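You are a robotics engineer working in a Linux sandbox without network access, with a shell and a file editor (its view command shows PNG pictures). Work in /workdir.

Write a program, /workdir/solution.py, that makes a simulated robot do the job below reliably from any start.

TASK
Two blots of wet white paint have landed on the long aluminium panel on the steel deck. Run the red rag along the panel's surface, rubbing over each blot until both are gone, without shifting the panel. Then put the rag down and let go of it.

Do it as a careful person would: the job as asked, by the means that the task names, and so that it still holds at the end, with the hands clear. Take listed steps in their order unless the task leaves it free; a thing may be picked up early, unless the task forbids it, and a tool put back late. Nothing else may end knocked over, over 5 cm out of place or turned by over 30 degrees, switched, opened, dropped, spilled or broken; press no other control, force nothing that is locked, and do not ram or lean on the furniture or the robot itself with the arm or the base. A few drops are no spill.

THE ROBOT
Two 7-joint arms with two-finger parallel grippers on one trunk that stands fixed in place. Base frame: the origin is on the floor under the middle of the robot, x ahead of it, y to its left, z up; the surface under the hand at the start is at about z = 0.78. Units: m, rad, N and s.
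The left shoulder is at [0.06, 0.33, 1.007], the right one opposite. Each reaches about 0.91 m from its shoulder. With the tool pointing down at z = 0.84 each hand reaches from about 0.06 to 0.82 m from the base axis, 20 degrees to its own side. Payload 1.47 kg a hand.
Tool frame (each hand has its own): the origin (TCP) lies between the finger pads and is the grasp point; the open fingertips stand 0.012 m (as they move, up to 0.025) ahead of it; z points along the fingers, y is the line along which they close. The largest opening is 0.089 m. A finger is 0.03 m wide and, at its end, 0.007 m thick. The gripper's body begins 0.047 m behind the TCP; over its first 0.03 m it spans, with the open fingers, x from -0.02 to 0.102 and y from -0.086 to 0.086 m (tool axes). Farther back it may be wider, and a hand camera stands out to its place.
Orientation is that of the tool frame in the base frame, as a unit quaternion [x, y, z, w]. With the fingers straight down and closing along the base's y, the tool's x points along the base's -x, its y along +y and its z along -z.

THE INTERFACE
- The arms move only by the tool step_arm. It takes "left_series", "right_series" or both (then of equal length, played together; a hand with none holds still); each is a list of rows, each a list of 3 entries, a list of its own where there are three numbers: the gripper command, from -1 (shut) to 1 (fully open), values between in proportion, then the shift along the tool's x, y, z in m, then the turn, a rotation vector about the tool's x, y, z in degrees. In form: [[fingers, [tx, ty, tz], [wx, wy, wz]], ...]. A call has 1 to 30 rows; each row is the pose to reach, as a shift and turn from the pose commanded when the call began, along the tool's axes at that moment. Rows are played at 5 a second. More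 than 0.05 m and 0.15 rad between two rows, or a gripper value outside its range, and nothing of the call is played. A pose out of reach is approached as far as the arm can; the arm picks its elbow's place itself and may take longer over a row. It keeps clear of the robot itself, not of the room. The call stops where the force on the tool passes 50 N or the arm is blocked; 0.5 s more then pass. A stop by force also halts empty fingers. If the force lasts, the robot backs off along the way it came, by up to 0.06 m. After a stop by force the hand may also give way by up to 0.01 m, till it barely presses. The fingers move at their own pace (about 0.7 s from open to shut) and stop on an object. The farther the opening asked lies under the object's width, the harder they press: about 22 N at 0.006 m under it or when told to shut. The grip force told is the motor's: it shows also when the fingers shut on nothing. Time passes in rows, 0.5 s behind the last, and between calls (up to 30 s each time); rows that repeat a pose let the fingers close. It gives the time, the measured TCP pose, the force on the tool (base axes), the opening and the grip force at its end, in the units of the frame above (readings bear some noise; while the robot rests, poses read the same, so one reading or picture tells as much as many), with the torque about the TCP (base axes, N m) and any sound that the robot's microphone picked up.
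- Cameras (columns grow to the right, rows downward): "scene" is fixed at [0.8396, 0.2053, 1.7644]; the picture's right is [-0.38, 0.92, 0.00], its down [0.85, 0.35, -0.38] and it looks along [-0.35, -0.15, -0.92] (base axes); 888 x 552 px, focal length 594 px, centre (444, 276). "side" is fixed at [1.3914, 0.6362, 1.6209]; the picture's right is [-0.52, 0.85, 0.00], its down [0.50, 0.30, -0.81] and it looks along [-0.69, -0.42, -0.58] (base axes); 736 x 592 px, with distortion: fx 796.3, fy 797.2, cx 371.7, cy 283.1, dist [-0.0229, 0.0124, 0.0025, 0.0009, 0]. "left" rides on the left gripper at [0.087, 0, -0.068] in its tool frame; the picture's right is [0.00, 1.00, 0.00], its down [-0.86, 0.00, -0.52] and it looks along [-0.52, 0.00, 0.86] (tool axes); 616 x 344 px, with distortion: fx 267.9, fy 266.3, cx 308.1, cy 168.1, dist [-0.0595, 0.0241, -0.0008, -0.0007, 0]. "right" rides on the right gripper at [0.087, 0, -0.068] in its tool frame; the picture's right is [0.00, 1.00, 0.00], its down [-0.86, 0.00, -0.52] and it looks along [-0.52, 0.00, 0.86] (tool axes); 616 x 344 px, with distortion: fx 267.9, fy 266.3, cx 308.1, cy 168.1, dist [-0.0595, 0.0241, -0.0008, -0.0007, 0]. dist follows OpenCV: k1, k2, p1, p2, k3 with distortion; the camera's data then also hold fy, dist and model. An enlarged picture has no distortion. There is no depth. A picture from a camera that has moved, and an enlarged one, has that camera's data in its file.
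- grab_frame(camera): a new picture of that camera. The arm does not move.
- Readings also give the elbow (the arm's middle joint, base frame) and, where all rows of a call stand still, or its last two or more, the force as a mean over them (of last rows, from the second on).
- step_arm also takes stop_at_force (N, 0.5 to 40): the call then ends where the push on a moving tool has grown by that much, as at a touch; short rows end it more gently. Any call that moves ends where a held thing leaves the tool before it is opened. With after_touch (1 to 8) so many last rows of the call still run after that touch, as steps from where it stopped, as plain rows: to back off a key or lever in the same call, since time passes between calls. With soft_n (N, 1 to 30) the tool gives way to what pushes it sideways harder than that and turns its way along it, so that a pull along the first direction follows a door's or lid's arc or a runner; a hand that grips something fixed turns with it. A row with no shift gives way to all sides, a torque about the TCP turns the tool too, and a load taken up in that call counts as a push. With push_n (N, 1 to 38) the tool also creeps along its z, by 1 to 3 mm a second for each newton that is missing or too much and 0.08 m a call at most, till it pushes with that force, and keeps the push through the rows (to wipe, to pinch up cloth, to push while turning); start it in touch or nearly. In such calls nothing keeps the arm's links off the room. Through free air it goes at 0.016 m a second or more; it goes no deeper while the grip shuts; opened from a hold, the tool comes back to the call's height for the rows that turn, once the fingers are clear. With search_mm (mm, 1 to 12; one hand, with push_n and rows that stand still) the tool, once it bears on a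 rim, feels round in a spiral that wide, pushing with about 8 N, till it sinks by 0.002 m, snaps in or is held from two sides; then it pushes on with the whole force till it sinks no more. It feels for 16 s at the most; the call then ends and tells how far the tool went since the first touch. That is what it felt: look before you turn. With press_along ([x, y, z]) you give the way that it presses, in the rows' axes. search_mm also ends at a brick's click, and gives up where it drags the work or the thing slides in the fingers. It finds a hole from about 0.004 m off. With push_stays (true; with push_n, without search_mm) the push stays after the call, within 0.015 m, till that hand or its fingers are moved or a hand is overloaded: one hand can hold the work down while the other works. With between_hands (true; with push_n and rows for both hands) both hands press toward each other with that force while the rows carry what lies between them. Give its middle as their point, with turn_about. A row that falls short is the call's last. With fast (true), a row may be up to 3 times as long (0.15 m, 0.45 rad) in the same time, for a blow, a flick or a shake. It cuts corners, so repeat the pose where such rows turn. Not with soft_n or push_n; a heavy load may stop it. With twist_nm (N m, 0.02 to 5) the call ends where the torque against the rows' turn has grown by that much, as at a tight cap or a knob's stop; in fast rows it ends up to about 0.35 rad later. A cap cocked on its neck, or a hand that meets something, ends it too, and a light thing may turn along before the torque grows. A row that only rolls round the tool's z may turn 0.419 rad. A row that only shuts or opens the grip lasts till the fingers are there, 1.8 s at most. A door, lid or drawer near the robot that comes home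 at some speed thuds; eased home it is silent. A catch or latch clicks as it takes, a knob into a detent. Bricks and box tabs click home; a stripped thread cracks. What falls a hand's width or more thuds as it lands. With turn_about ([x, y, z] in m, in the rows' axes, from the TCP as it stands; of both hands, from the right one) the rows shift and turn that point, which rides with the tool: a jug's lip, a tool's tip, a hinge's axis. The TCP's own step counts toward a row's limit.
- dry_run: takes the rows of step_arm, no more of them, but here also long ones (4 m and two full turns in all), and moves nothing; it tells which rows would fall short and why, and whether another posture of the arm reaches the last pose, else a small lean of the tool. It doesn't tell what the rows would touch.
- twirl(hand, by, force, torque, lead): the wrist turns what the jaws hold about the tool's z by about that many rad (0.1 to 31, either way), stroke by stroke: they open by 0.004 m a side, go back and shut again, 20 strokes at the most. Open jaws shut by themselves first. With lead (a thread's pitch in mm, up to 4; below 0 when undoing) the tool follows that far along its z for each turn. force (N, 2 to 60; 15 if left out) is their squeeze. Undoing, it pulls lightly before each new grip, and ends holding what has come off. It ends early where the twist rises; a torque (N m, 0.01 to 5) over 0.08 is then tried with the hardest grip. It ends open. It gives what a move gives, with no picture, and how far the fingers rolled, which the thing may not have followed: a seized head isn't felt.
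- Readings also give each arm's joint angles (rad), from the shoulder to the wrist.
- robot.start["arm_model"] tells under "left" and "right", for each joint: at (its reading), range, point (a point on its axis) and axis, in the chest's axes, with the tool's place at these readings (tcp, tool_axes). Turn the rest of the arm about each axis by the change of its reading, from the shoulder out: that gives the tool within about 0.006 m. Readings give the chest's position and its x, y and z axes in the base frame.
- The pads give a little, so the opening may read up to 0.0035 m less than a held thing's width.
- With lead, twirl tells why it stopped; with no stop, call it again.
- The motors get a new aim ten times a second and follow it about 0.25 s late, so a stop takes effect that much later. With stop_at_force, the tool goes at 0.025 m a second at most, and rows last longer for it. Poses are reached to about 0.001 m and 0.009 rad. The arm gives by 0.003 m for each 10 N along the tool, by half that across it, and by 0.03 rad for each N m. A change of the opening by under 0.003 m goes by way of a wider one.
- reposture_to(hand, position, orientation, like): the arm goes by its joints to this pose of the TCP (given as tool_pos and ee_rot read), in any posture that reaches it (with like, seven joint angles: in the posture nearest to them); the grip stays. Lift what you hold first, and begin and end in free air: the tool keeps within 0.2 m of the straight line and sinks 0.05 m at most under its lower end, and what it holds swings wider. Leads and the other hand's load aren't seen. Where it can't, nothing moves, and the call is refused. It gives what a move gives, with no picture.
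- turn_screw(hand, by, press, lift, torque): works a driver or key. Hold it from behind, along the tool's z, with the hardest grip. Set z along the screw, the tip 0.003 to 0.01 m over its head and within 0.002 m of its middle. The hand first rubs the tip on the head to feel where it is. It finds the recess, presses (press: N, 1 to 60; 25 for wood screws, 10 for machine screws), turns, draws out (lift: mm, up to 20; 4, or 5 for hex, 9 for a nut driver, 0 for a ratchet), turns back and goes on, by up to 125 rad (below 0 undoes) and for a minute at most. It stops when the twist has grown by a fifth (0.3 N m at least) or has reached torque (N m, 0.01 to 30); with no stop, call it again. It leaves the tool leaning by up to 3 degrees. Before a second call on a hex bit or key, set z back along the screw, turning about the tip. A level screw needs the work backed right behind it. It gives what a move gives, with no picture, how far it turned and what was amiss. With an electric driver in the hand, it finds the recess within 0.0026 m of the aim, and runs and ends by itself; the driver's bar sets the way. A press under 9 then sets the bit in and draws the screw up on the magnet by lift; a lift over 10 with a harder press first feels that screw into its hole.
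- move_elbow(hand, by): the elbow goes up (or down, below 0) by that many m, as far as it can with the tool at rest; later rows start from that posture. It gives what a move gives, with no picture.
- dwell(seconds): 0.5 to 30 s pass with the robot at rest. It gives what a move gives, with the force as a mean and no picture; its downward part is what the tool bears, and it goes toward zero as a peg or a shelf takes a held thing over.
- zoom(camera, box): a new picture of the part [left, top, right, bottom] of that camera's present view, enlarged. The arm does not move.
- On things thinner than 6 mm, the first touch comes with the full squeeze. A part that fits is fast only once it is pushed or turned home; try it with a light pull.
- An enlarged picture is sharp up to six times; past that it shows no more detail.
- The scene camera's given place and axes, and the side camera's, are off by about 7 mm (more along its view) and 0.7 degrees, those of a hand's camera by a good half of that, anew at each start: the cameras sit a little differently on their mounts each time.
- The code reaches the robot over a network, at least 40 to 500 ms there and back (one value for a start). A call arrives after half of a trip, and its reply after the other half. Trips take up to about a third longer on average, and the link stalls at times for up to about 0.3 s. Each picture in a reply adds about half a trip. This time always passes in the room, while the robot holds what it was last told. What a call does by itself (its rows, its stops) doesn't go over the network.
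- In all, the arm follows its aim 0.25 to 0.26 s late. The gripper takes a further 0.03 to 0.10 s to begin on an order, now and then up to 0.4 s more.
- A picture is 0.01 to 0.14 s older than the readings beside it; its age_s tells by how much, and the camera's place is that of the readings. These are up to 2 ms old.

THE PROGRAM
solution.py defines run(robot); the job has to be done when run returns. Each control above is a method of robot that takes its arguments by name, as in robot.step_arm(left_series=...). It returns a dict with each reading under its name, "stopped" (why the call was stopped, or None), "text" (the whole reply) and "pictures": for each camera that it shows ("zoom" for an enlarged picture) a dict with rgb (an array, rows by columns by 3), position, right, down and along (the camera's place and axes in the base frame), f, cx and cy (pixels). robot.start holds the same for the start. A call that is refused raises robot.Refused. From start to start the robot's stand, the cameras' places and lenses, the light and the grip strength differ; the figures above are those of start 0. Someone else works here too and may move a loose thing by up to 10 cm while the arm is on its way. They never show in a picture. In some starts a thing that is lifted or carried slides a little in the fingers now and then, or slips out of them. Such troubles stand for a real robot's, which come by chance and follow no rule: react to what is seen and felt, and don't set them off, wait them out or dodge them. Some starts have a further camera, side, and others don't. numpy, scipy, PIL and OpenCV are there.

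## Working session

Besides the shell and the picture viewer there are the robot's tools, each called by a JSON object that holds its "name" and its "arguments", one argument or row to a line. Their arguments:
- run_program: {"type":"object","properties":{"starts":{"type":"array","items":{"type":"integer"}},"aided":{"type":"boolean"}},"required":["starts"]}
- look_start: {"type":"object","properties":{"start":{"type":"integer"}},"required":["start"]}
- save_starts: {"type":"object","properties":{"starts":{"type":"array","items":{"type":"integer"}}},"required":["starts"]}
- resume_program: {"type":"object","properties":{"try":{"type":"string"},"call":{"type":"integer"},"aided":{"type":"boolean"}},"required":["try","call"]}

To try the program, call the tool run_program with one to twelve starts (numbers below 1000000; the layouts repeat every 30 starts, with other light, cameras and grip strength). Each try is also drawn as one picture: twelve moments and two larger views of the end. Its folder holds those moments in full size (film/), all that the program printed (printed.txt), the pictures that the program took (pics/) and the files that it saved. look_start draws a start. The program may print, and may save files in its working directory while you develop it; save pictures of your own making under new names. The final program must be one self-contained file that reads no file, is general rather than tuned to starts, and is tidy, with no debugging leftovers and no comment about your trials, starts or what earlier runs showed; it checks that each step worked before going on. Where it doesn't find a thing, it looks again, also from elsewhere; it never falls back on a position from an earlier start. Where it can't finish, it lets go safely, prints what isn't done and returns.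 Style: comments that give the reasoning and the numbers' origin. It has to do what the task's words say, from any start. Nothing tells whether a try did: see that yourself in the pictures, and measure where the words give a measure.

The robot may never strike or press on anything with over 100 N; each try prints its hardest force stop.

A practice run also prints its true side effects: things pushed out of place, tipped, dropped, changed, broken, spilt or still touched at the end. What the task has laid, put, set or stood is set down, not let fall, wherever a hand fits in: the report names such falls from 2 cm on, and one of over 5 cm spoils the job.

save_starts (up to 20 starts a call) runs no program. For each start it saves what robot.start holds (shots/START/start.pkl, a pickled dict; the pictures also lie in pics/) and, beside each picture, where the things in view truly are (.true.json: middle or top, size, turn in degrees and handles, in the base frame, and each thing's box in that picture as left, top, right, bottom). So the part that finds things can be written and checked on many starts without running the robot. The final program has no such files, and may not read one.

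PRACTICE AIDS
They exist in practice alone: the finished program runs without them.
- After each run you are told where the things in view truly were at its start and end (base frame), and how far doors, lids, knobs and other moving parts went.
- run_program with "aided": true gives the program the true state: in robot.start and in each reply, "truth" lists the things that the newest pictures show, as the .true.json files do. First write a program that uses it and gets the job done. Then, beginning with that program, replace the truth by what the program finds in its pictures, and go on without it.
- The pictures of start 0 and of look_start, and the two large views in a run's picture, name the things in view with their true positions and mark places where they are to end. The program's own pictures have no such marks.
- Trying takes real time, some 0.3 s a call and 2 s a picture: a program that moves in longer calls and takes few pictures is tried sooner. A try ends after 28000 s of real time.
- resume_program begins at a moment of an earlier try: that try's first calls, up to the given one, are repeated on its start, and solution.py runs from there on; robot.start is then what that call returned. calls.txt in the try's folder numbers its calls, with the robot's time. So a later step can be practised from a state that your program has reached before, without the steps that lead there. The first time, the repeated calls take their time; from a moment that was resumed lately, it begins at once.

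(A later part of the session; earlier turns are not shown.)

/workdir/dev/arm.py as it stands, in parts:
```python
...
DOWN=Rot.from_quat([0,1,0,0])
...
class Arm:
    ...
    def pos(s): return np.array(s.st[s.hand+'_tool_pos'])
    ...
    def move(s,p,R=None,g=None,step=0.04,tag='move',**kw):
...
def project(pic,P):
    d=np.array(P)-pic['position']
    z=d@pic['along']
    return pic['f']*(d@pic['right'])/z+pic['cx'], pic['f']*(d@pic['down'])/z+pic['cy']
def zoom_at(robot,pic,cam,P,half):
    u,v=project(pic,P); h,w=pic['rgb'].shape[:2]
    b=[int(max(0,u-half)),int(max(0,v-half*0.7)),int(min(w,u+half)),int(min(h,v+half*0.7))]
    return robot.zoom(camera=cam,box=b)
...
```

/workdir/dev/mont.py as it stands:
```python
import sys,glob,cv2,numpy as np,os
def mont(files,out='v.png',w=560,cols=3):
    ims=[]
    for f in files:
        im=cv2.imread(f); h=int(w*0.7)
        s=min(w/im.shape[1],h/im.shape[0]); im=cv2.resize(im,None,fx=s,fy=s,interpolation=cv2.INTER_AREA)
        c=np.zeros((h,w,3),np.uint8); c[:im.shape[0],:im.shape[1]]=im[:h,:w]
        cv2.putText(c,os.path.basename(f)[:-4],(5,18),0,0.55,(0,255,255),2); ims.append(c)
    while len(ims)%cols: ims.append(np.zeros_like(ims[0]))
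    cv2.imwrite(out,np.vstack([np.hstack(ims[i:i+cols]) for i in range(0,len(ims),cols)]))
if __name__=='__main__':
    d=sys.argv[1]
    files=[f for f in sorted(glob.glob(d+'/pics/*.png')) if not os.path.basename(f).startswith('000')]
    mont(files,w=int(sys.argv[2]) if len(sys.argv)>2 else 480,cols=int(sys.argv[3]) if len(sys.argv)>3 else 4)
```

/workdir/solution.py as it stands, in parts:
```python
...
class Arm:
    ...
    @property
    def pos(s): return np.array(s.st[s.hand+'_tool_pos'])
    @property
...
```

View /workdir/v.png

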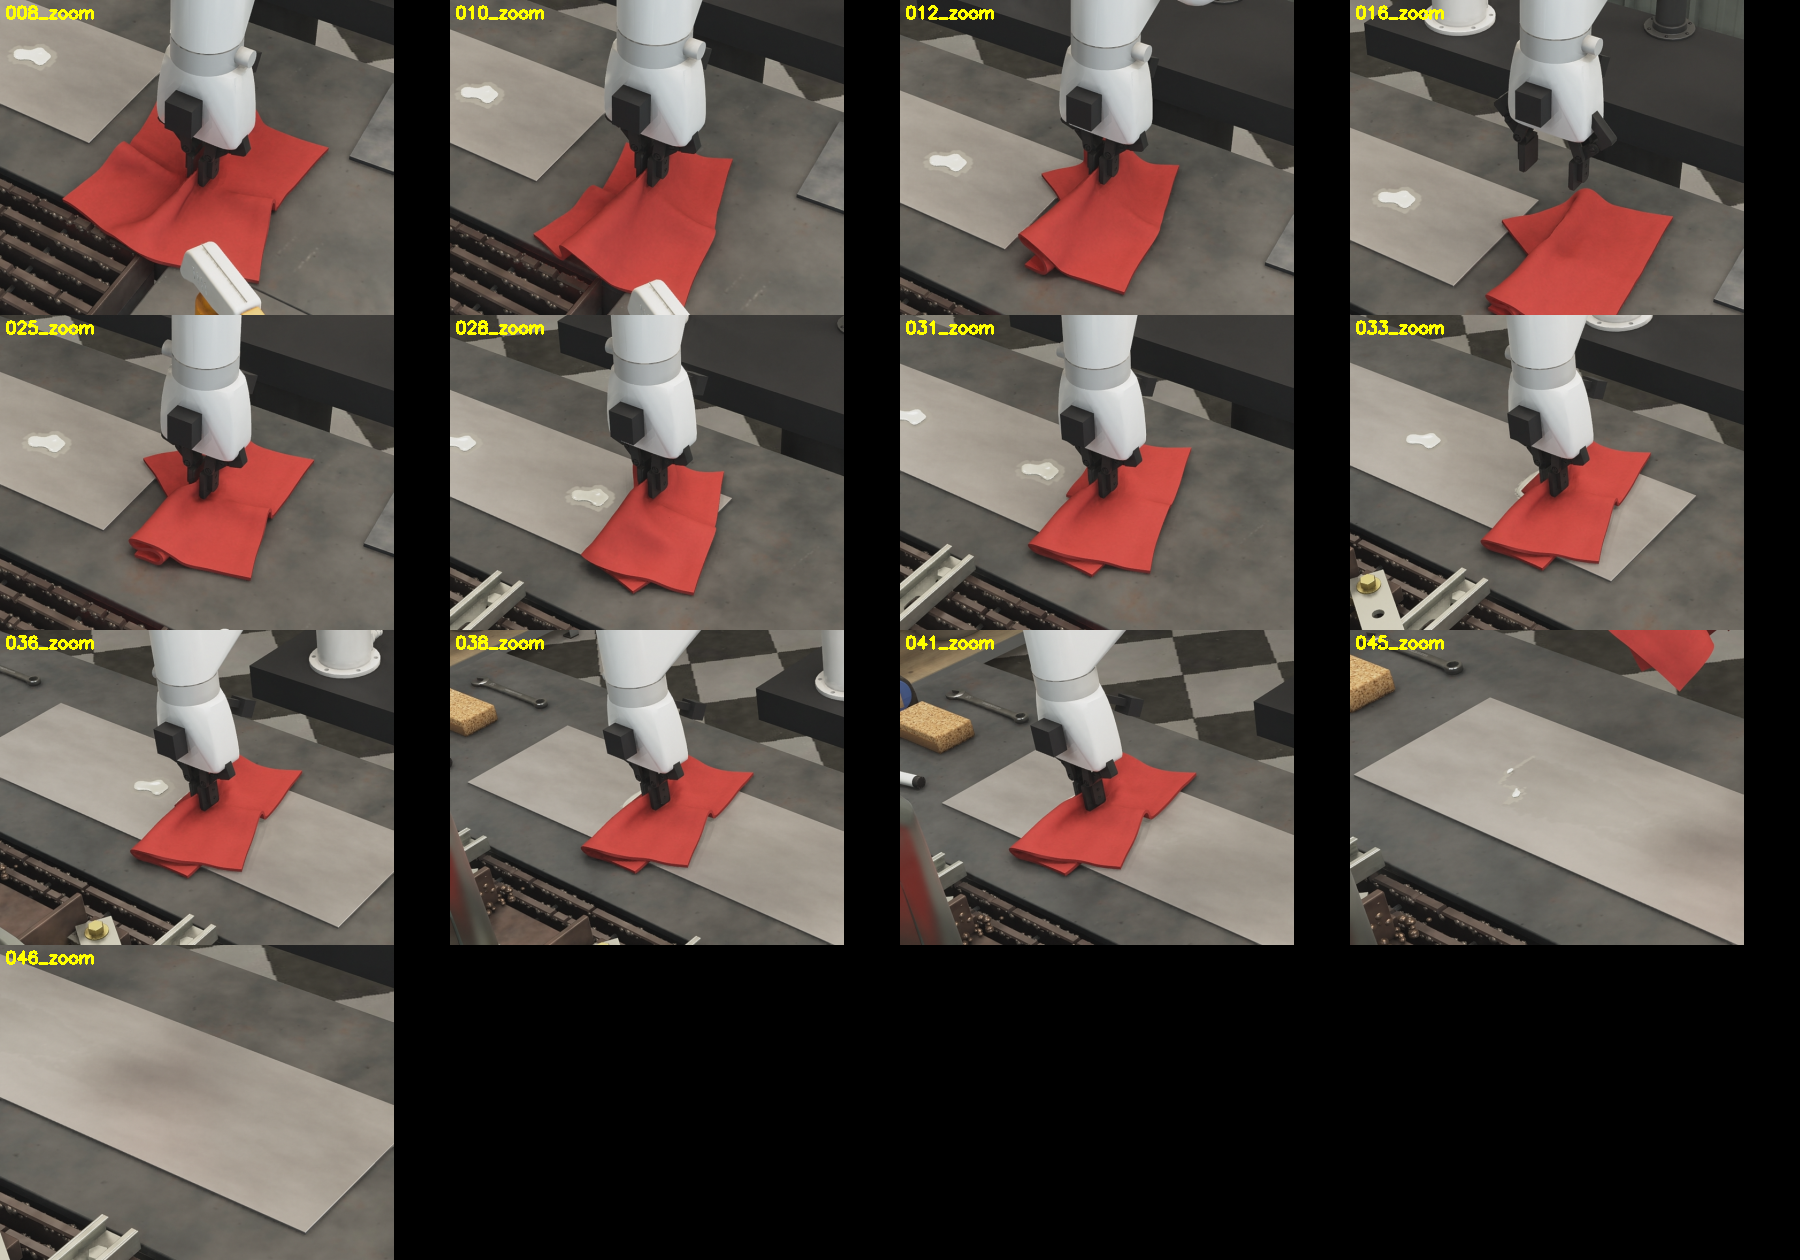

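```bash
cd /workdir; tail -9 runs/005_start0/calls.txt; cat > dev/e4.py <<'EOF'
def run(robot):
    st=dict(robot.start)
    st.update(robot.dwell(seconds=0.5))
    pics={'side':robot.grab_frame(camera='side')['pictures']['side']}
    R=Arm(robot,'right',st); L=Arm(robot,'left',st)
    def snap(A,half=150): zoom_at(robot,pics['side'],'side',A.pos if isinstance(A,Arm) else A,half)
    robot.grab_frame(camera='right')
    for y in (-0.46,-0.26,-0.46):
        R.move([0.57,y,R.pos[2]],DOWN,step=0.006,push_n=5,tag='wipe')
        snap(R)
        robot.grab_frame(camera='right')
    R.move(R.pos+[0,0,0.2],DOWN,step=0.02)
    R.move([0.42,-0.3,1.05],DOWN,step=0.02)
    snap([0.57,-0.42,0.783],90)
    snap([0.57,-0.2,0.783],90)
    L.move([0.42,0.05,1.05],DOWN)
    robot.grab_frame(camera='left')
    robot.grab_frame(camera='right')
EOF
cat dev/arm.py dev/e4.py > solution.py
```

```text
28 62.2 s zoom
29 66.3 s step_arm
30 66.4 s zoom
31 70.5 s step_arm
32 70.6 s zoom
33 73.5 s step_arm
34 76.0 s step_arm
35 76.2 s zoom
36 76.3 s zoom
```

{"name": "resume_program", "arguments": {
  "try": "005_start0",
  "call": 32
}}

```text
start 0: the program ran to its end; ended at 102 s after 21 calls; force stops 0; side effects: rag is still touched; picture: runs/006_start0/film.png
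truly, at the start (base frame, m): rag middle [0.652, 0.228, 0.783]; aluminium sheet middle [0.57, -0.25, 0.781], turned 0.0 degrees; steel test plate middle [0.45, 0.4, 0.783], turned -87.0 degrees
truly, at the end (base frame, m): rag middle [0.426, -0.302, 0.979]; aluminium sheet middle [0.57, -0.25, 0.781], turned 0.0 degrees; steel test plate middle [0.45, 0.4, 0.783], turned -87.0 degrees
truly, parts that move: degreaser spray bottle trigger turns from 0 (shut) to 20 (open) degrees: -0 at the start, -0 to -0 on the way, -0 at the end; near left strap turns from 0 (shut) to 50 (open) degrees: 0 at the start, 0 to 0 on the way, 0 at the end; near right strap turns from 0 (shut) to 50 (open) degrees: -0 at the start, -0 to -0 on the way, -0 at the end
t=74.9 right wipe pos=[ 0.5694 -0.4594  0.8165] F=[-0.6  1.9  4.3] M=[0.03, 0.04, 0.0] w=0.0065 ff=6.8 stop=None []
t=81.9 right wipe pos=[ 0.5703 -0.2852  0.816 ] F=[-0.7 -2.3  5.4] M=[-0.01, 0.06, 0.01] w=0.0065 ff=7.1 stop=None []
t=83.3 right wipe pos=[ 0.5705 -0.26    0.8161] F=[ 0.6 -1.   5. ] M=[0.0, 0.02, 0.0] w=0.0065 ff=7.2 stop=None []
t=90.3 right wipe pos=[ 0.5698 -0.4345  0.8162] F=[0.  1.1 4.8] M=[0.05, 0.07, -0.02] w=0.0065 ff=6.9 stop=None []
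t=91.7 right wipe pos=[ 0.5702 -0.4601  0.8162] F=[-1.1  0.8  4.9] M=[0.06, 0.06, -0.04] w=0.0065 ff=6.8 stop=None []
t=94.7 right move pos=[ 0.5703 -0.4621  1.0151] F=[-0.1  0.6 -0.8] M=[0.06, 0.01, 0.0] w=0.0065 ff=6.7 stop=None []
t=97.8 right move pos=[ 0.4229 -0.2982  1.0508] F=[-0.1  0.1  0.1] M=[0.01, -0.01, 0.02] w=0.0065 ff=6.8 stop=None []
t=101.5 left move pos=[0.4218 0.0528 1.0491] F=[-0.1  0.6 -0.5] M=[0.03, 0.02, 0.0] w=0.0888 ff=0.0 stop=None []
```

```bash
cd /workdir; python3 dev/mont.py runs/006_start0 480 4
```

```text
(no output)
```

View /workdir/v.png

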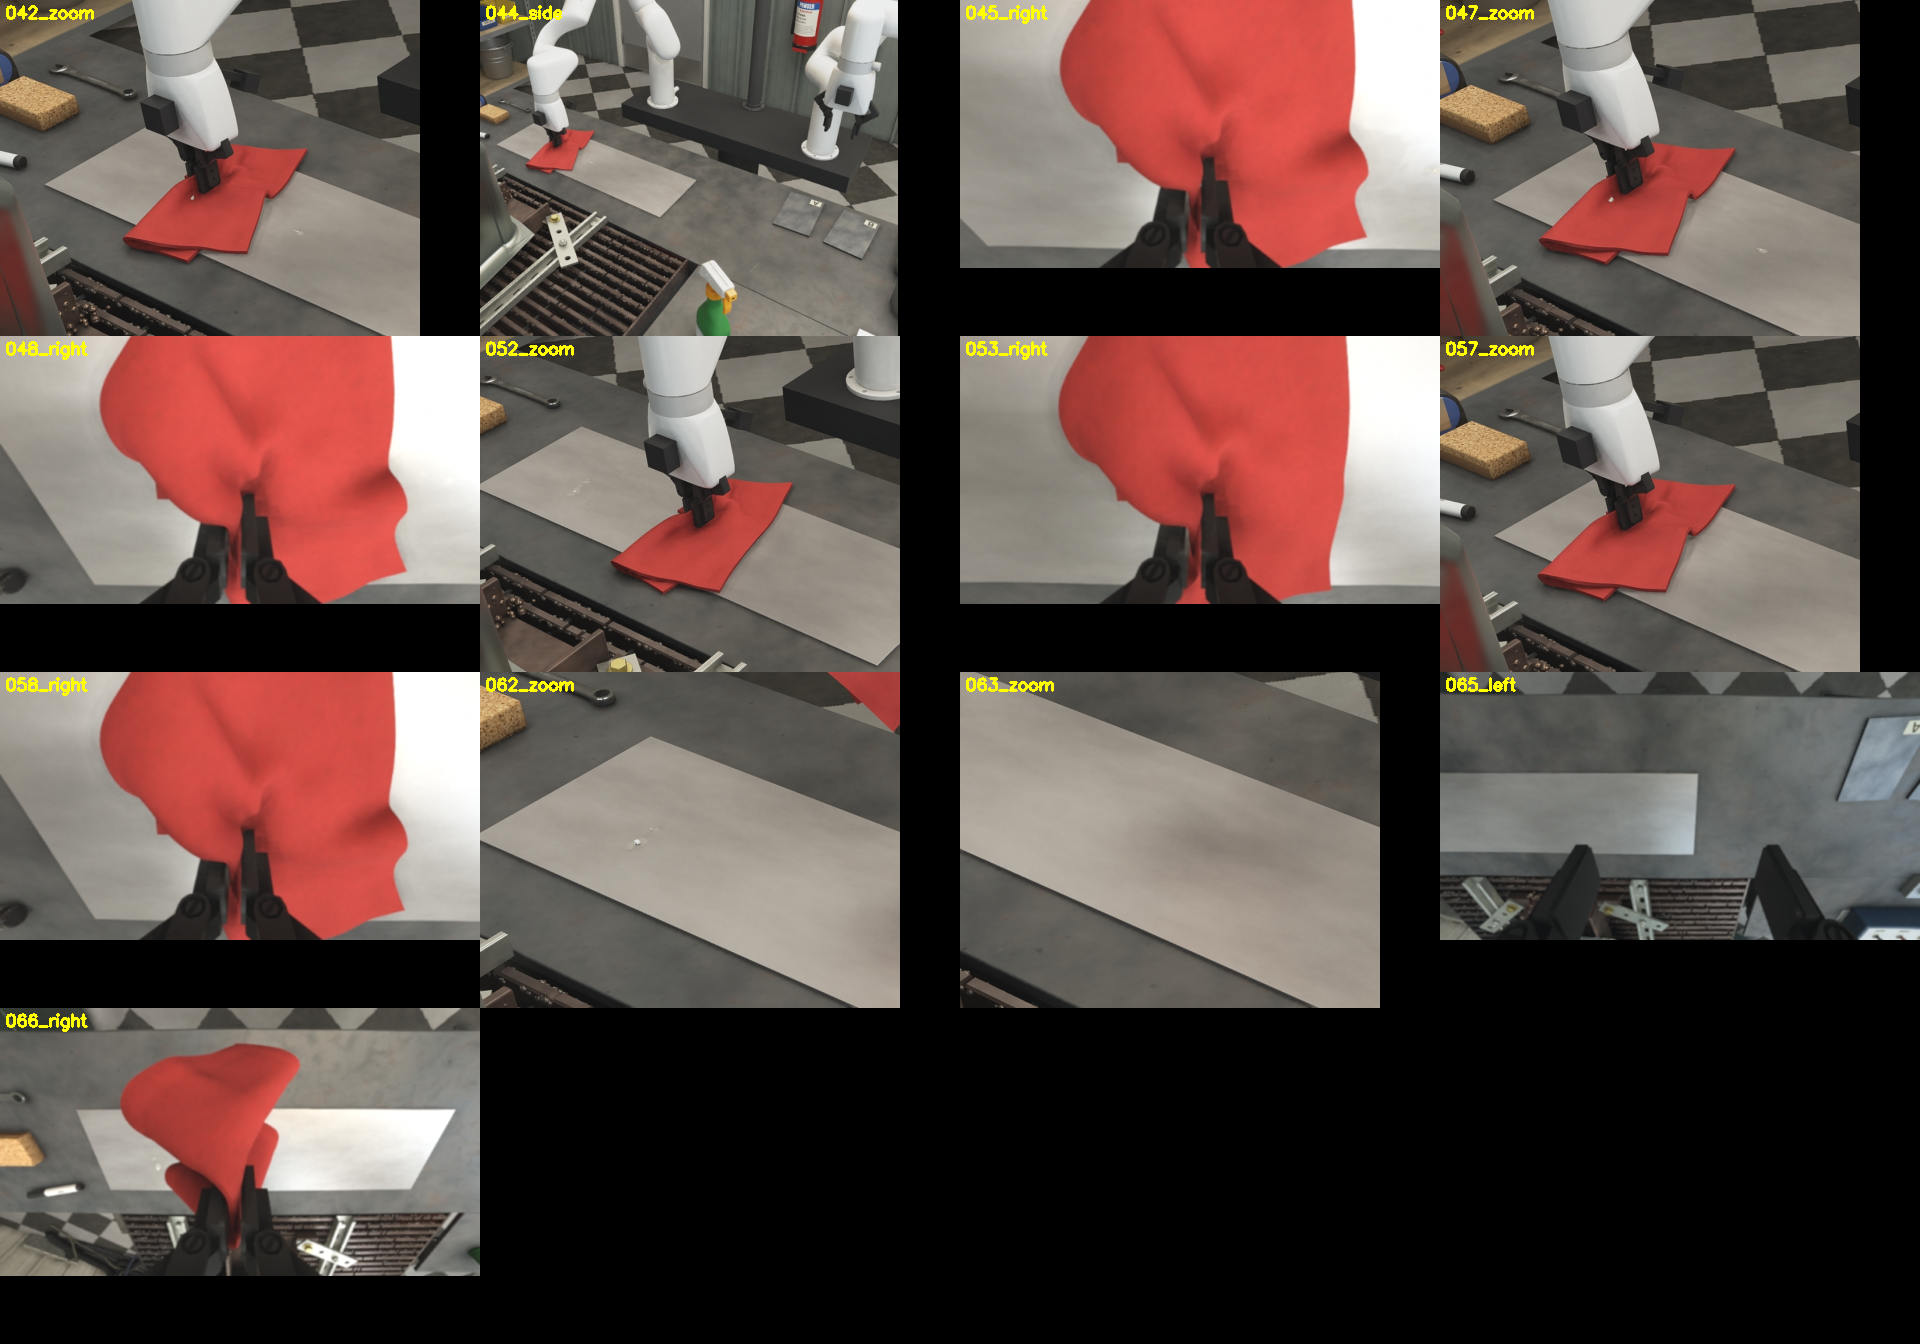

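```bash
cd /workdir; cat > dev/vis.py <<'EOF'
from dataclasses import dataclass

import cv2
import numpy as np
from scipy import ndimage
from scipy.spatial.transform import Rotation

DECK_Z = 0.78
TOP_Z = DECK_Z + 0.003
MAP_STEP = 0.002
MAP = np.stack(np.meshgrid(np.arange(0.25, 1.0, MAP_STEP),
                           np.arange(-0.95, 0.75, MAP_STEP), indexing="ij"), axis=-1)


def project(picture, points):
    """Pixel columns and rows of xy points that lie at the height of the panel's top."""
    points = np.asarray(points, float)
    ray = np.concatenate([points, np.full(points.shape[:-1] + (1,), TOP_Z)], axis=-1) - picture["position"]
    depth = np.maximum(ray @ picture["along"], 1e-6)
    x, y = ray @ picture["right"] / depth, ray @ picture["down"] / depth
    r2 = np.minimum(x * x + y * y, 3.0)
    k1, k2, p1, p2, k3 = picture.get("dist", np.zeros(5))
    radial = 1 + r2 * (k1 + r2 * (k2 + r2 * k3))
    x, y = (x * radial + 2 * p1 * x * y + p2 * (r2 + 2 * x * x),
            y * radial + 2 * p2 * x * y + p1 * (r2 + 2 * y * y))
    col = picture["f"] * x + picture["cx"]
    row = picture.get("fy", picture["f"]) * y + picture["cy"]
    outside = r2 >= 3.0
    return np.where(outside, -1e3, col), np.where(outside, -1e3, row)


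def sample(picture, points):
    col, row = project(picture, points)
    height, width = picture["rgb"].shape[:2]
    rgb = cv2.remap(picture["rgb"].astype(np.float32), col.astype(np.float32), row.astype(np.float32),
                    cv2.INTER_LINEAR, borderMode=cv2.BORDER_REPLICATE)
    return rgb, (col >= 1) & (col <= width - 2) & (row >= 1) & (row <= height - 2)


def is_red(rgb):
    return rgb[..., 0] > 1.7 * np.maximum(rgb[..., 1:].max(axis=-1), 25)


def lightness(rgb):
    return np.log(rgb[..., 1:].mean(axis=-1) + 10)


def find_rag(picture):
    rgb, seen = sample(picture, MAP)
    labels, count = ndimage.label(ndimage.binary_opening(is_red(rgb) & seen, iterations=2))
    if count == 0:
        return None
    rag = labels == 1 + np.argmax(np.bincount(labels.ravel())[1:])
    return ndimage.binary_fill_holes(rag) if rag.sum() * MAP_STEP ** 2 > 0.004 else None


@dataclass
class Panel:
    centre: np.ndarray
    along: np.ndarray
    length: float
    width: float

    @property
    def across(self):
        return np.array([self.along[1], -self.along[0]])

    def point(self, u, v):
        return self.centre + np.multiply.outer(u, self.along) + np.multiply.outer(v, self.across)


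def edge_offsets(picture, panel, search):
    """For each side: where the step from light to dark lies, how much of side is seen."""
    out = np.arange(-search - 0.004, search + 0.0041, 0.001)
    sides = []
    for normal, reach, tangent, span in ((panel.along, panel.length, panel.across, panel.width),
                                         (-panel.along, panel.length, panel.across, panel.width),
                                         (panel.across, panel.width, panel.along, panel.length),
                                         (-panel.across, panel.width, panel.along, panel.length)):
        at = np.arange(-span / 2 + 0.01, span / 2 - 0.01, 0.004)
        points = (panel.centre + at[:, None, None] * tangent + (reach / 2 + out)[None, :, None] * normal)
        rgb, seen = sample(picture, points)
        light = lightness(rgb)
        step = light[:, :-6] - light[:, 6:]
        best = step.argmax(axis=1)
        sides.append((at, out[3:-3][best], step.max(axis=1), seen.all(axis=1), is_red(rgb[:, :len(out)//2]).any(axis=1)))
    return sides


def find_panel(picture):
    rgb, seen = sample(picture, MAP)
    light = lightness(rgb)
    slope = ndimage.gaussian_gradient_magnitude(light, 1.2)
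    best, best_score = None, 0
    for limit in (0.008, 0.012, 0.018, 0.027, 0.04):
        labels, count = ndimage.label(ndimage.binary_opening(seen & (slope < limit) & ~is_red(rgb), iterations=2))
        for label in 1 + np.flatnonzero(np.bincount(labels.ravel())[1:] * MAP_STEP ** 2 > 0.04):
            patch = labels == label
            centre, size, angle = cv2.minAreaRect(MAP[patch].astype(np.float32))
            angle = np.radians(angle + (90 if size[1] > size[0] else 0))
            along = np.array([np.cos(angle), np.sin(angle)])
            panel = Panel(np.array(centre), along * np.sign(along[1] or 1), max(size) + 0.008, min(size) + 0.008)
            fill = patch.sum() * MAP_STEP ** 2 / (size[0] * size[1])
            if panel.length < 2 * panel.width or panel.width < 0.1 or fill < 0.7:
                continue
            sides = edge_offsets(picture, panel, 0.008)
            support = [float(np.mean((s[2] > 0.12) & s[3])) for s in sides]
            score = fill * np.mean(support)
            if min(support[2:]) > 0.6 and score > best_score:
                best, best_score = (panel, support, limit, fill), score
    return best
EOF
cat > dev/t1.py <<'EOF'
import sys,pickle,json,time
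sys.path.insert(0,'dev')
from vis import *
for s in range(20):
    d=pickle.load(open(f'shots/{s}/start.pkl','rb'))
    T={t['name']:t for t in json.load(open(f'shots/{s}/pics/000_scene.true.json'))['things']}
    line=f'{s:2d}'
    for cam,p in d['pictures'].items():
        t0=time.time();r=find_panel(p);dt=time.time()-t0
        rag=find_rag(p)
        re=None if rag is None else np.round((MAP[rag].mean(0)-T['rag']['centre'][:2])*1000).astype(int)
        if r is None: line+=f' | {cam} none rag {re}'
        else:
            P=r[0]
            line+=f' | {cam} {np.round((P.centre-T["aluminium sheet"]["centre"][:2])*1000).astype(int)} {P.length*1000:.0f}x{P.width*1000:.0f} {np.degrees(np.arctan2(P.along[0],P.along[1])):.1f} s{min(r[1]):.1f} rag {re}'
    print(line)
print(dt)
EOF
python3 dev/t1.py
```

```text
 0 | scene [5 2] 673x191 0.5 s1.0 rag [9 2] | right [ 0 -1] 674x192 0.0 s0.2 rag [3 7] | left [  1 104] 460x190 0.0 s0.0 rag [ 3 -4] | side [-4  6] 673x191 0.5 s1.0 rag [-5  1]
 1 | scene none rag [13  9] | right [-4  1] 654x184 0.0 s0.1 rag [ 13 -35] | left none rag [ 1 -5] | side [-1  8] 648x193 -0.3 s0.0 rag [-4  0]
 2 | scene [-15 -16] 676x194 -0.6 s1.0 rag [-19 -16] | right [ 2 12] 669x191 -0.4 s0.9 rag [ 4 11] | left [  7 144] 380x190 0.0 s0.0 rag [11 -3] | side [ 1 -5] 670x190 0.0 s0.7 rag [-1 -6]
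 3 | scene [  8 -11] 674x192 -0.4 s0.0 rag [ 5 -8] | right [ 0 -1] 671x190 -0.3 s0.2 rag [ 2 -1] | left [ -1 127] 426x194 0.0 s0.0 rag [5 8] | side [ 0 39] 592x191 -0.3 s0.0 rag [-2  1]
 4 | scene [-7 -5] 670x191 0.3 s1.0 rag [-3 -5] | right [ 0 -2] 676x192 0.0 s0.8 rag [8 2] | left [ -1 108] 456x190 0.0 s0.0 rag [-2  0] | side [ -5 -21] 686x194 0.0 s1.0 rag [ -5 -12]
 5 | scene none rag [ 18 -19] | right [-1  5] 666x190 0.0 s0.5 rag [ 22 -37] | left none rag [ 3 -3] | side [-5 16] 654x191 -0.4 s0.0 rag [-8 10]
 6 | scene [-17 -10] 677x196 -0.7 s0.7 rag [-14  -7] | right [-1  1] 671x191 -0.2 s0.4 rag [1 3] | left [  5 118] 426x193 -0.7 s0.0 rag [ 4 -3] | side [-14  -6] 676x192 0.0 s0.5 rag [-13  -3]
 7 | scene [ -9 -10] 672x194 0.0 s0.7 rag [ -5 -10] | right [-4 19] 625x187 0.6 s0.0 rag [ 22 -46] | left none rag [13 -3] | side [  1 105] 482x190 0.0 s0.0 rag [ 0 13]
 8 | scene [ 2 -6] 677x193 -0.2 s1.0 rag [ 3 -2] | right [-6  2] 660x188 0.0 s1.0 rag [ 0 -7] | left [ -4 120] 428x184 0.0 s0.0 rag [ 0 -3] | side [-3 74] 512x190 0.0 s0.0 rag [-4 -4]
 9 | scene [7 4] 664x190 0.4 s1.0 rag [12 -2] | right [ 7 -2] 680x195 0.5 s0.9 rag [17  4] | left none rag [-6  3] | side none rag [-5  7]
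10 | scene [15 69] 522x191 0.3 s0.7 rag [19 -5] | right none rag [ 60 -72] | left [ 11 128] 396x198 0.0 s0.0 rag [19 -5] | side [ 3 -1] 666x190 0.0 s0.0 rag [ 5 -3]
11 | scene [ 1 -4] 668x190 0.0 s1.0 rag [ 4 -4] | right [-1 -2] 660x186 0.0 s0.8 rag [-6 -3] | left [  0 144] 380x188 0.0 s0.0 rag [ 0 -4] | side [ 6 13] 663x189 -0.3 s1.0 rag [3 6]
12 | scene [  2 -10] 673x190 0.4 s0.6 rag [ 7 -9] | right [-3 -2] 684x194 0.0 s0.1 rag [-3 14] | left [ -5 127] 410x190 0.0 s0.0 rag [-2 -5] | side [-5 -5] 675x192 0.4 s0.4 rag [-3 -3]
13 | scene [-5 10] 668x191 0.4 s0.0 rag [-1  8] | right [0 1] 666x188 0.0 s0.7 rag [-12  13] | left none rag [1 2] | side [  4 -17] 687x192 0.5 s0.7 rag [ 8 -9]
14 | scene [0 2] 657x194 -0.4 s0.0 rag [-1 -2] | right [ 2 24] 616x188 0.0 s0.0 rag [ 11 -21] | left none rag [-1  4] | side [20 15] 660x187 -0.6 s1.0 rag [14  6]
15 | scene [-5  9] 661x189 0.8 s1.0 rag [1 2] | right [0 4] 676x192 0.0 s0.8 rag [-1 20] | left [ -1 125] 422x194 0.0 s0.0 rag [0 0] | side [ 0 27] 602x192 0.0 s0.1 rag [ 0 -8]
16 | scene [7 5] 670x192 -0.2 s0.0 rag [7 6] | right [-1  3] 674x190 0.0 s0.4 rag [-5 16] | left [ -1 138] 396x190 0.0 s0.0 rag [3 3] | side [-2 77] 506x192 0.0 s0.1 rag [-2 -4]
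17 | scene none rag [ 2 -4] | right [ 5 -8] 672x190 0.0 s0.3 rag [ 49 -80] | left none rag [ 2 -3] | side [ 1 18] 648x190 0.0 s0.0 rag [4 9]
18 | scene [ 14 -14] 681x194 -0.7 s1.0 rag [ 9 -7] | right [ 1 -4] 678x193 -0.6 s0.7 rag [-9  9] | left none rag [ 1 -8] | side [-6 19] 607x195 0.7 s0.0 rag [  0 -12]
19 | scene [ 3 11] 632x189 -0.8 s0.0 rag [-3 -7] | right [ 2 -1] 690x196 0.0 s0.4 rag [ 34 -46] | left none rag [ 5 -1] | side [ 4 -4] 676x188 0.0 s1.0 rag [ 4 -3]
0.14057111740112305
```

```bash
cd /workdir; cat > dev/job.py <<'EOF'


DOWN = Rotation.from_quat([0, 1, 0, 0])
REACH = 0.69
HOVER_Z = DECK_Z + 0.12
LOOK_Z = DECK_Z + 0.34
OPEN, BITE, SHUT = 1.0, 0.3, -1.0
EMPTY = 0.002
LIFT = 0.045
WIPE_PUSH = 5


class Slipped(Exception):
    pass


class CannotGoOn(Exception):
    pass


class Hand:
    def __init__(self, robot, name, readings):
        self.robot, self.name, self.readings = robot, name, readings
        self.shoulder = (np.array(robot.start["chest position"]) + np.array(robot.start["arm_model"][name]["point"][0]))[:2] if "arm_model" in robot.start else np.array([0.06, 0.33 if name == 'left' else -0.33])
        self.grip = OPEN
        self.holding = False

    @property
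    def position(self):
        return np.array(self.readings[self.name + "_tool_pos"])

    @property
    def rotation(self):
        return Rotation.from_quat(self.readings[self.name + "_ee_rot"])

    @property
    def width(self):
        return self.readings[self.name + "_width"]

    def reaches(self, points):
        return np.linalg.norm(points - self.shoulder, axis=-1) <= REACH

    def look(self):
        return self.robot.grab_frame(camera=self.name)["pictures"][self.name]

    def play(self, poses, **options):
        to_tool, origin = self.rotation.inv(), self.position
        rows = [[float(grip), to_tool.apply(position - origin).tolist(),
                 np.degrees((to_tool * rotation).as_rotvec()).tolist()] for grip, position, rotation in poses]
        reply = self.robot.step_arm(**{self.name + "_series": rows}, **options)
        self.readings.update(reply)
        self.grip = poses[-1][0]
        if self.holding and self.width < EMPTY:
            raise Slipped
        return reply["stopped"]

    def glide(self, target, step, **options):
        start, rotation = self.position, self.rotation
        turn = (rotation.inv() * DOWN).as_rotvec()
        count = int(max(1, np.ceil(np.linalg.norm(target - start) / step), np.ceil(np.linalg.norm(turn) / 0.12)))
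        poses = [(self.grip, start + (target - start) * share, rotation * Rotation.from_rotvec(turn * share))
                 for share in np.arange(1, count + 1) / count]
        for first in range(0, count, 30):
            stopped = self.play(poses[first:first + 30], **options)
            if stopped:
                return stopped
        return None

    def move(self, xy, z, step=0.04):
        target = np.append(xy, z)
        for _ in range(2):
            stopped = self.glide(target, step)
            if not stopped and np.linalg.norm(self.position - target) < 0.015:
                return
        raise CannotGoOn(f"the {self.name} hand did not get to {np.round(target, 2)} ({stopped})")

    def rise(self, by, step=0.015):
        self.move(self.position[:2], self.position[2] + by, step)

    def touch_down(self):
        if not self.glide(np.append(self.position[:2], DECK_Z), 0.005, stop_at_force=3):
            raise CannotGoOn("no surface")

    def let_go(self):
        self.holding = False
        here = self.position
        self.play([(BITE, here + [0, 0, 0.001], DOWN)] * 2)
        self.move(here[:2], HOVER_Z, 0.02)

    def park(self):
        self.grip = OPEN
        self.move([0.40, self.shoulder[1] * 1.3], LOOK_Z)


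def find_paint(picture, panel, u_range, step=0.0005):
    u = np.arange(*u_range, step)
    v = np.arange(-panel.width / 2 + 0.01, panel.width / 2 - 0.01, step)
    V, U = np.meshgrid(v, u, indexing="ij")
    rgb, seen = sample(picture, panel.point(U, V))
    light = lightness(rgb)
    clear = ndimage.minimum_filter(seen & ~is_red(rgb) & (light > np.median(light) - 0.7), 41)
    detail = ndimage.gaussian_filter(light, 1.2) - ndimage.gaussian_filter(light, 5)
    marks = clear & (np.abs(detail) > 0.035)
    labels, count = ndimage.label(ndimage.maximum_filter(marks, 31))
    spots = []
    for label in range(1, count + 1):
        m = marks & (labels == label)
        if m.sum() >= 6:
            spots.append(np.array([U[m].min(), U[m].max(), V[m].min(), V[m].max()]))
    return spots


class Job:
    STROKES = (0, 1, -1, 0)

    def __init__(self, robot):
        self.robot = robot
        readings = dict(robot.start)
        self.left, self.right = Hand(robot, "left", readings), Hand(robot, "right", readings)
        self.panel = None
        self.rag_xy = None

    def locate_panel(self):
        guess = np.array([0.57, -0.3]) if self.panel is None else self.panel.centre
        self.right.grip = OPEN
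        self.right.move(guess - [0.165, 0], LOOK_Z)
        self.panel = find_panel(self.right.look())[0]
        if np.linalg.norm(self.panel.centre - guess) > 0.03:
            self.locate_panel()

    def zoom(self, picture, u_range):
        corners = self.panel.point(np.repeat(u_range, 2), np.array([-1, 1, -1, 1]) * self.panel.width / 2)
        col, row = project(picture, corners)
        height, width = picture["rgb"].shape[:2]
        box = [max(0, int(col.min()) - 4), max(0, int(row.min()) - 4),
               min(width, int(col.max()) + 5), min(height, int(row.max()) + 5)]
        return self.robot.zoom(camera="right", box=box)["pictures"]["zoom"]

    def survey(self):
        self.locate_panel()
        half = self.panel.length / 2
        spots = []
        for station, u_range in ((0, (-half + 0.015, 0.02)), (half, (-0.02, half - 0.015))):
            self.right.move(self.panel.point(station, 0) - [0.165, 0], LOOK_Z)
            spots += find_paint(self.zoom(self.right.look(), u_range), self.panel, u_range)
        return spots

    def beside_panel(self, gap):
        places = self.panel.point(np.full(60, self.panel.length / 2 + gap), -np.arange(60) * 0.002)
        return places[np.argmax(self.right.reaches(places))]

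    def locate_rag(self, hand):
        rag = find_rag(self.robot.grab_frame(camera="scene")["pictures"]["scene"])
        xy = MAP[rag].mean(axis=0)
        hand.grip = OPEN
        view = xy - [0.12, 0]
        off = view - hand.shoulder
        view = hand.shoulder + off * min(1, 0.6 / np.linalg.norm(off))
        hand.move(view, DECK_Z + 0.28)
        return find_rag(hand.look())

    def pinch_place(self, rag, hand, towards):
        depth = ndimage.distance_transform_edt(rag)
        good = (depth >= 0.8 * depth.max()) & hand.reaches(MAP)
        if not good.any():
            return None
        return MAP[good][np.argmin(np.linalg.norm(MAP[good] - towards, axis=1))]

    def pinch(self, hand, xy):
        hand.grip = BITE
        hand.move(xy, HOVER_Z)
        hand.look()
        hand.move(xy, DECK_Z + 0.06, 0.02)
        hand.touch_down()
        here = hand.position
        hand.play([(grip, here, DOWN) for grip in (BITE, BITE, 0, -0.33, -0.67, SHUT, SHUT)], push_n=6)
        hand.rise(LIFT)
        hand.holding = hand.width > EMPTY
        if not hand.holding:
            hand.let_go()
        return hand.holding

    def set_down(self, hand, xy):
        hand.move(xy, hand.position[2], 0.015)
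        hand.touch_down()
        hand.let_go()

    def take_rag(self):
        meeting = self.beside_panel(0.07)
        for _ in range(6):
            rag = find_rag(self.robot.grab_frame(camera="scene")["pictures"]["scene"])
            if self.pinch_place(rag, self.right, meeting) is not None:
                rag = self.locate_rag(self.right)
                xy = self.pinch_place(rag, self.right, meeting)
                if xy is not None:
                    if self.pinch(self.right, xy):
                        return
                    continue
            self.right.park()
            xy = self.pinch_place(self.locate_rag(self.left), self.left, meeting)
            try:
                if self.pinch(self.left, xy):
                    self.set_down(self.left, meeting)
            except Slipped:
                self.left.let_go()
            self.left.park()
        raise CannotGoOn("no hold on the rag")

    def wipe(self, spots):
        hand, panel = self.right, self.panel
        spots = np.array(spots)
        end = panel.length / 2 - 0.03
        low, high = spots[:, 0].min(), spots[:, 1].max()
        middle = (spots[:, 2].min() + spots[:, 3].max()) / 2
        for k, side in enumerate(self.STROKES):
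            start, stop = (high + 0.09, low - 0.04) if k % 2 == 0 else (low - 0.09, high + 0.04)
            v = middle + 0.012 * side
            hand.move(panel.point(np.clip(start, -end, end), v), hand.position[2], 0.015)
            hand.touch_down()
            hand.glide(np.append(panel.point(np.clip(stop, -end, end), v), hand.position[2]), 0.006 if k == 0 else 0.008,
                       push_n=WIPE_PUSH)
            hand.rise(0.03)

    def run(self):
        self.left.park()
        for _ in range(2):
            spots = self.survey()
            print('spots', np.round(spots, 3))
            if not spots:
                return
            self.take_rag()
            self.wipe(spots)
            self.set_down(self.right, self.beside_panel(0.13))
        print('spots', np.round(self.survey(), 3))


def run(robot):
    Job(robot).run()
EOF
cat > dev/log.py <<'EOF'


# ---- development wrapper ----
import pickle as _pk
class _Log:
    def __init__(s, robot):
        s._r = robot; s.start = robot.start; s.Refused = robot.Refused; s.n = 0
    def __getattr__(s, name):
        f = getattr(s._r, name)
        def call(**kw):
            r = f(**kw); s.n += 1
            if name == 'step_arm':
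                h = 'left' if 'left_series' in kw else 'right'
                o = {k: v for k, v in kw.items() if 'series' not in k}
                print(f"#{s.n} t={r['time']} {h[0]} n={len(kw[h+'_series'])} {o} p={r[h+'_tool_pos']} F={r[h+'_force']} w={r[h+'_width']} ff={r[h+'_finger_force']} {str(r['stopped'] or '')[:110]} {[l for l in r['text'].split(chr(10)) if not l.startswith(('time','left_','right_','chest','left joints','right joints','stopped'))] or ''}")
            else:
                print(f"#{s.n} {name} {kw}")
            return r
        return call
_run = run
def run(robot):
    _run(_Log(robot))
EOF
cat > dev/x1.py <<'EOF'

_survey = Job.survey
_count = [0]
_views = []
def survey(self):
    self.locate_panel()
    half = self.panel.length / 2
    spots = []
    A, B = (-half + 0.015, 0.02), (-0.02, half - 0.015)
    for station, ranges in ((0, (A, B)), (-half, (A,)), (half, (B,))):
        self.right.move(self.panel.point(station, 0) - [0.165, 0], LOOK_Z)
        pic = self.right.look()
        for u_range in ranges:
            z = self.zoom(pic, u_range)
            s = find_paint(z, self.panel, u_range)
            print('view', _count[0], station, u_range, np.round(s, 3).tolist())
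            _views.append(dict(round=_count[0], station=station, u_range=u_range, pic=z, panel=dict(self.panel.__dict__)))
            if u_range[1] <= station + 0.03: spots += s
    _pk.dump(_views, open('views.pkl', 'wb'))
    Job.STROKES = (0,) if _count[0] == 0 else (0, 1)
    _count[0] += 1
    return spots
Job.survey = survey
EOF
cat dev/vis.py dev/job.py dev/log.py dev/x1.py > solution.py; python3 -c "import solution"
```

```text
(no output)
```

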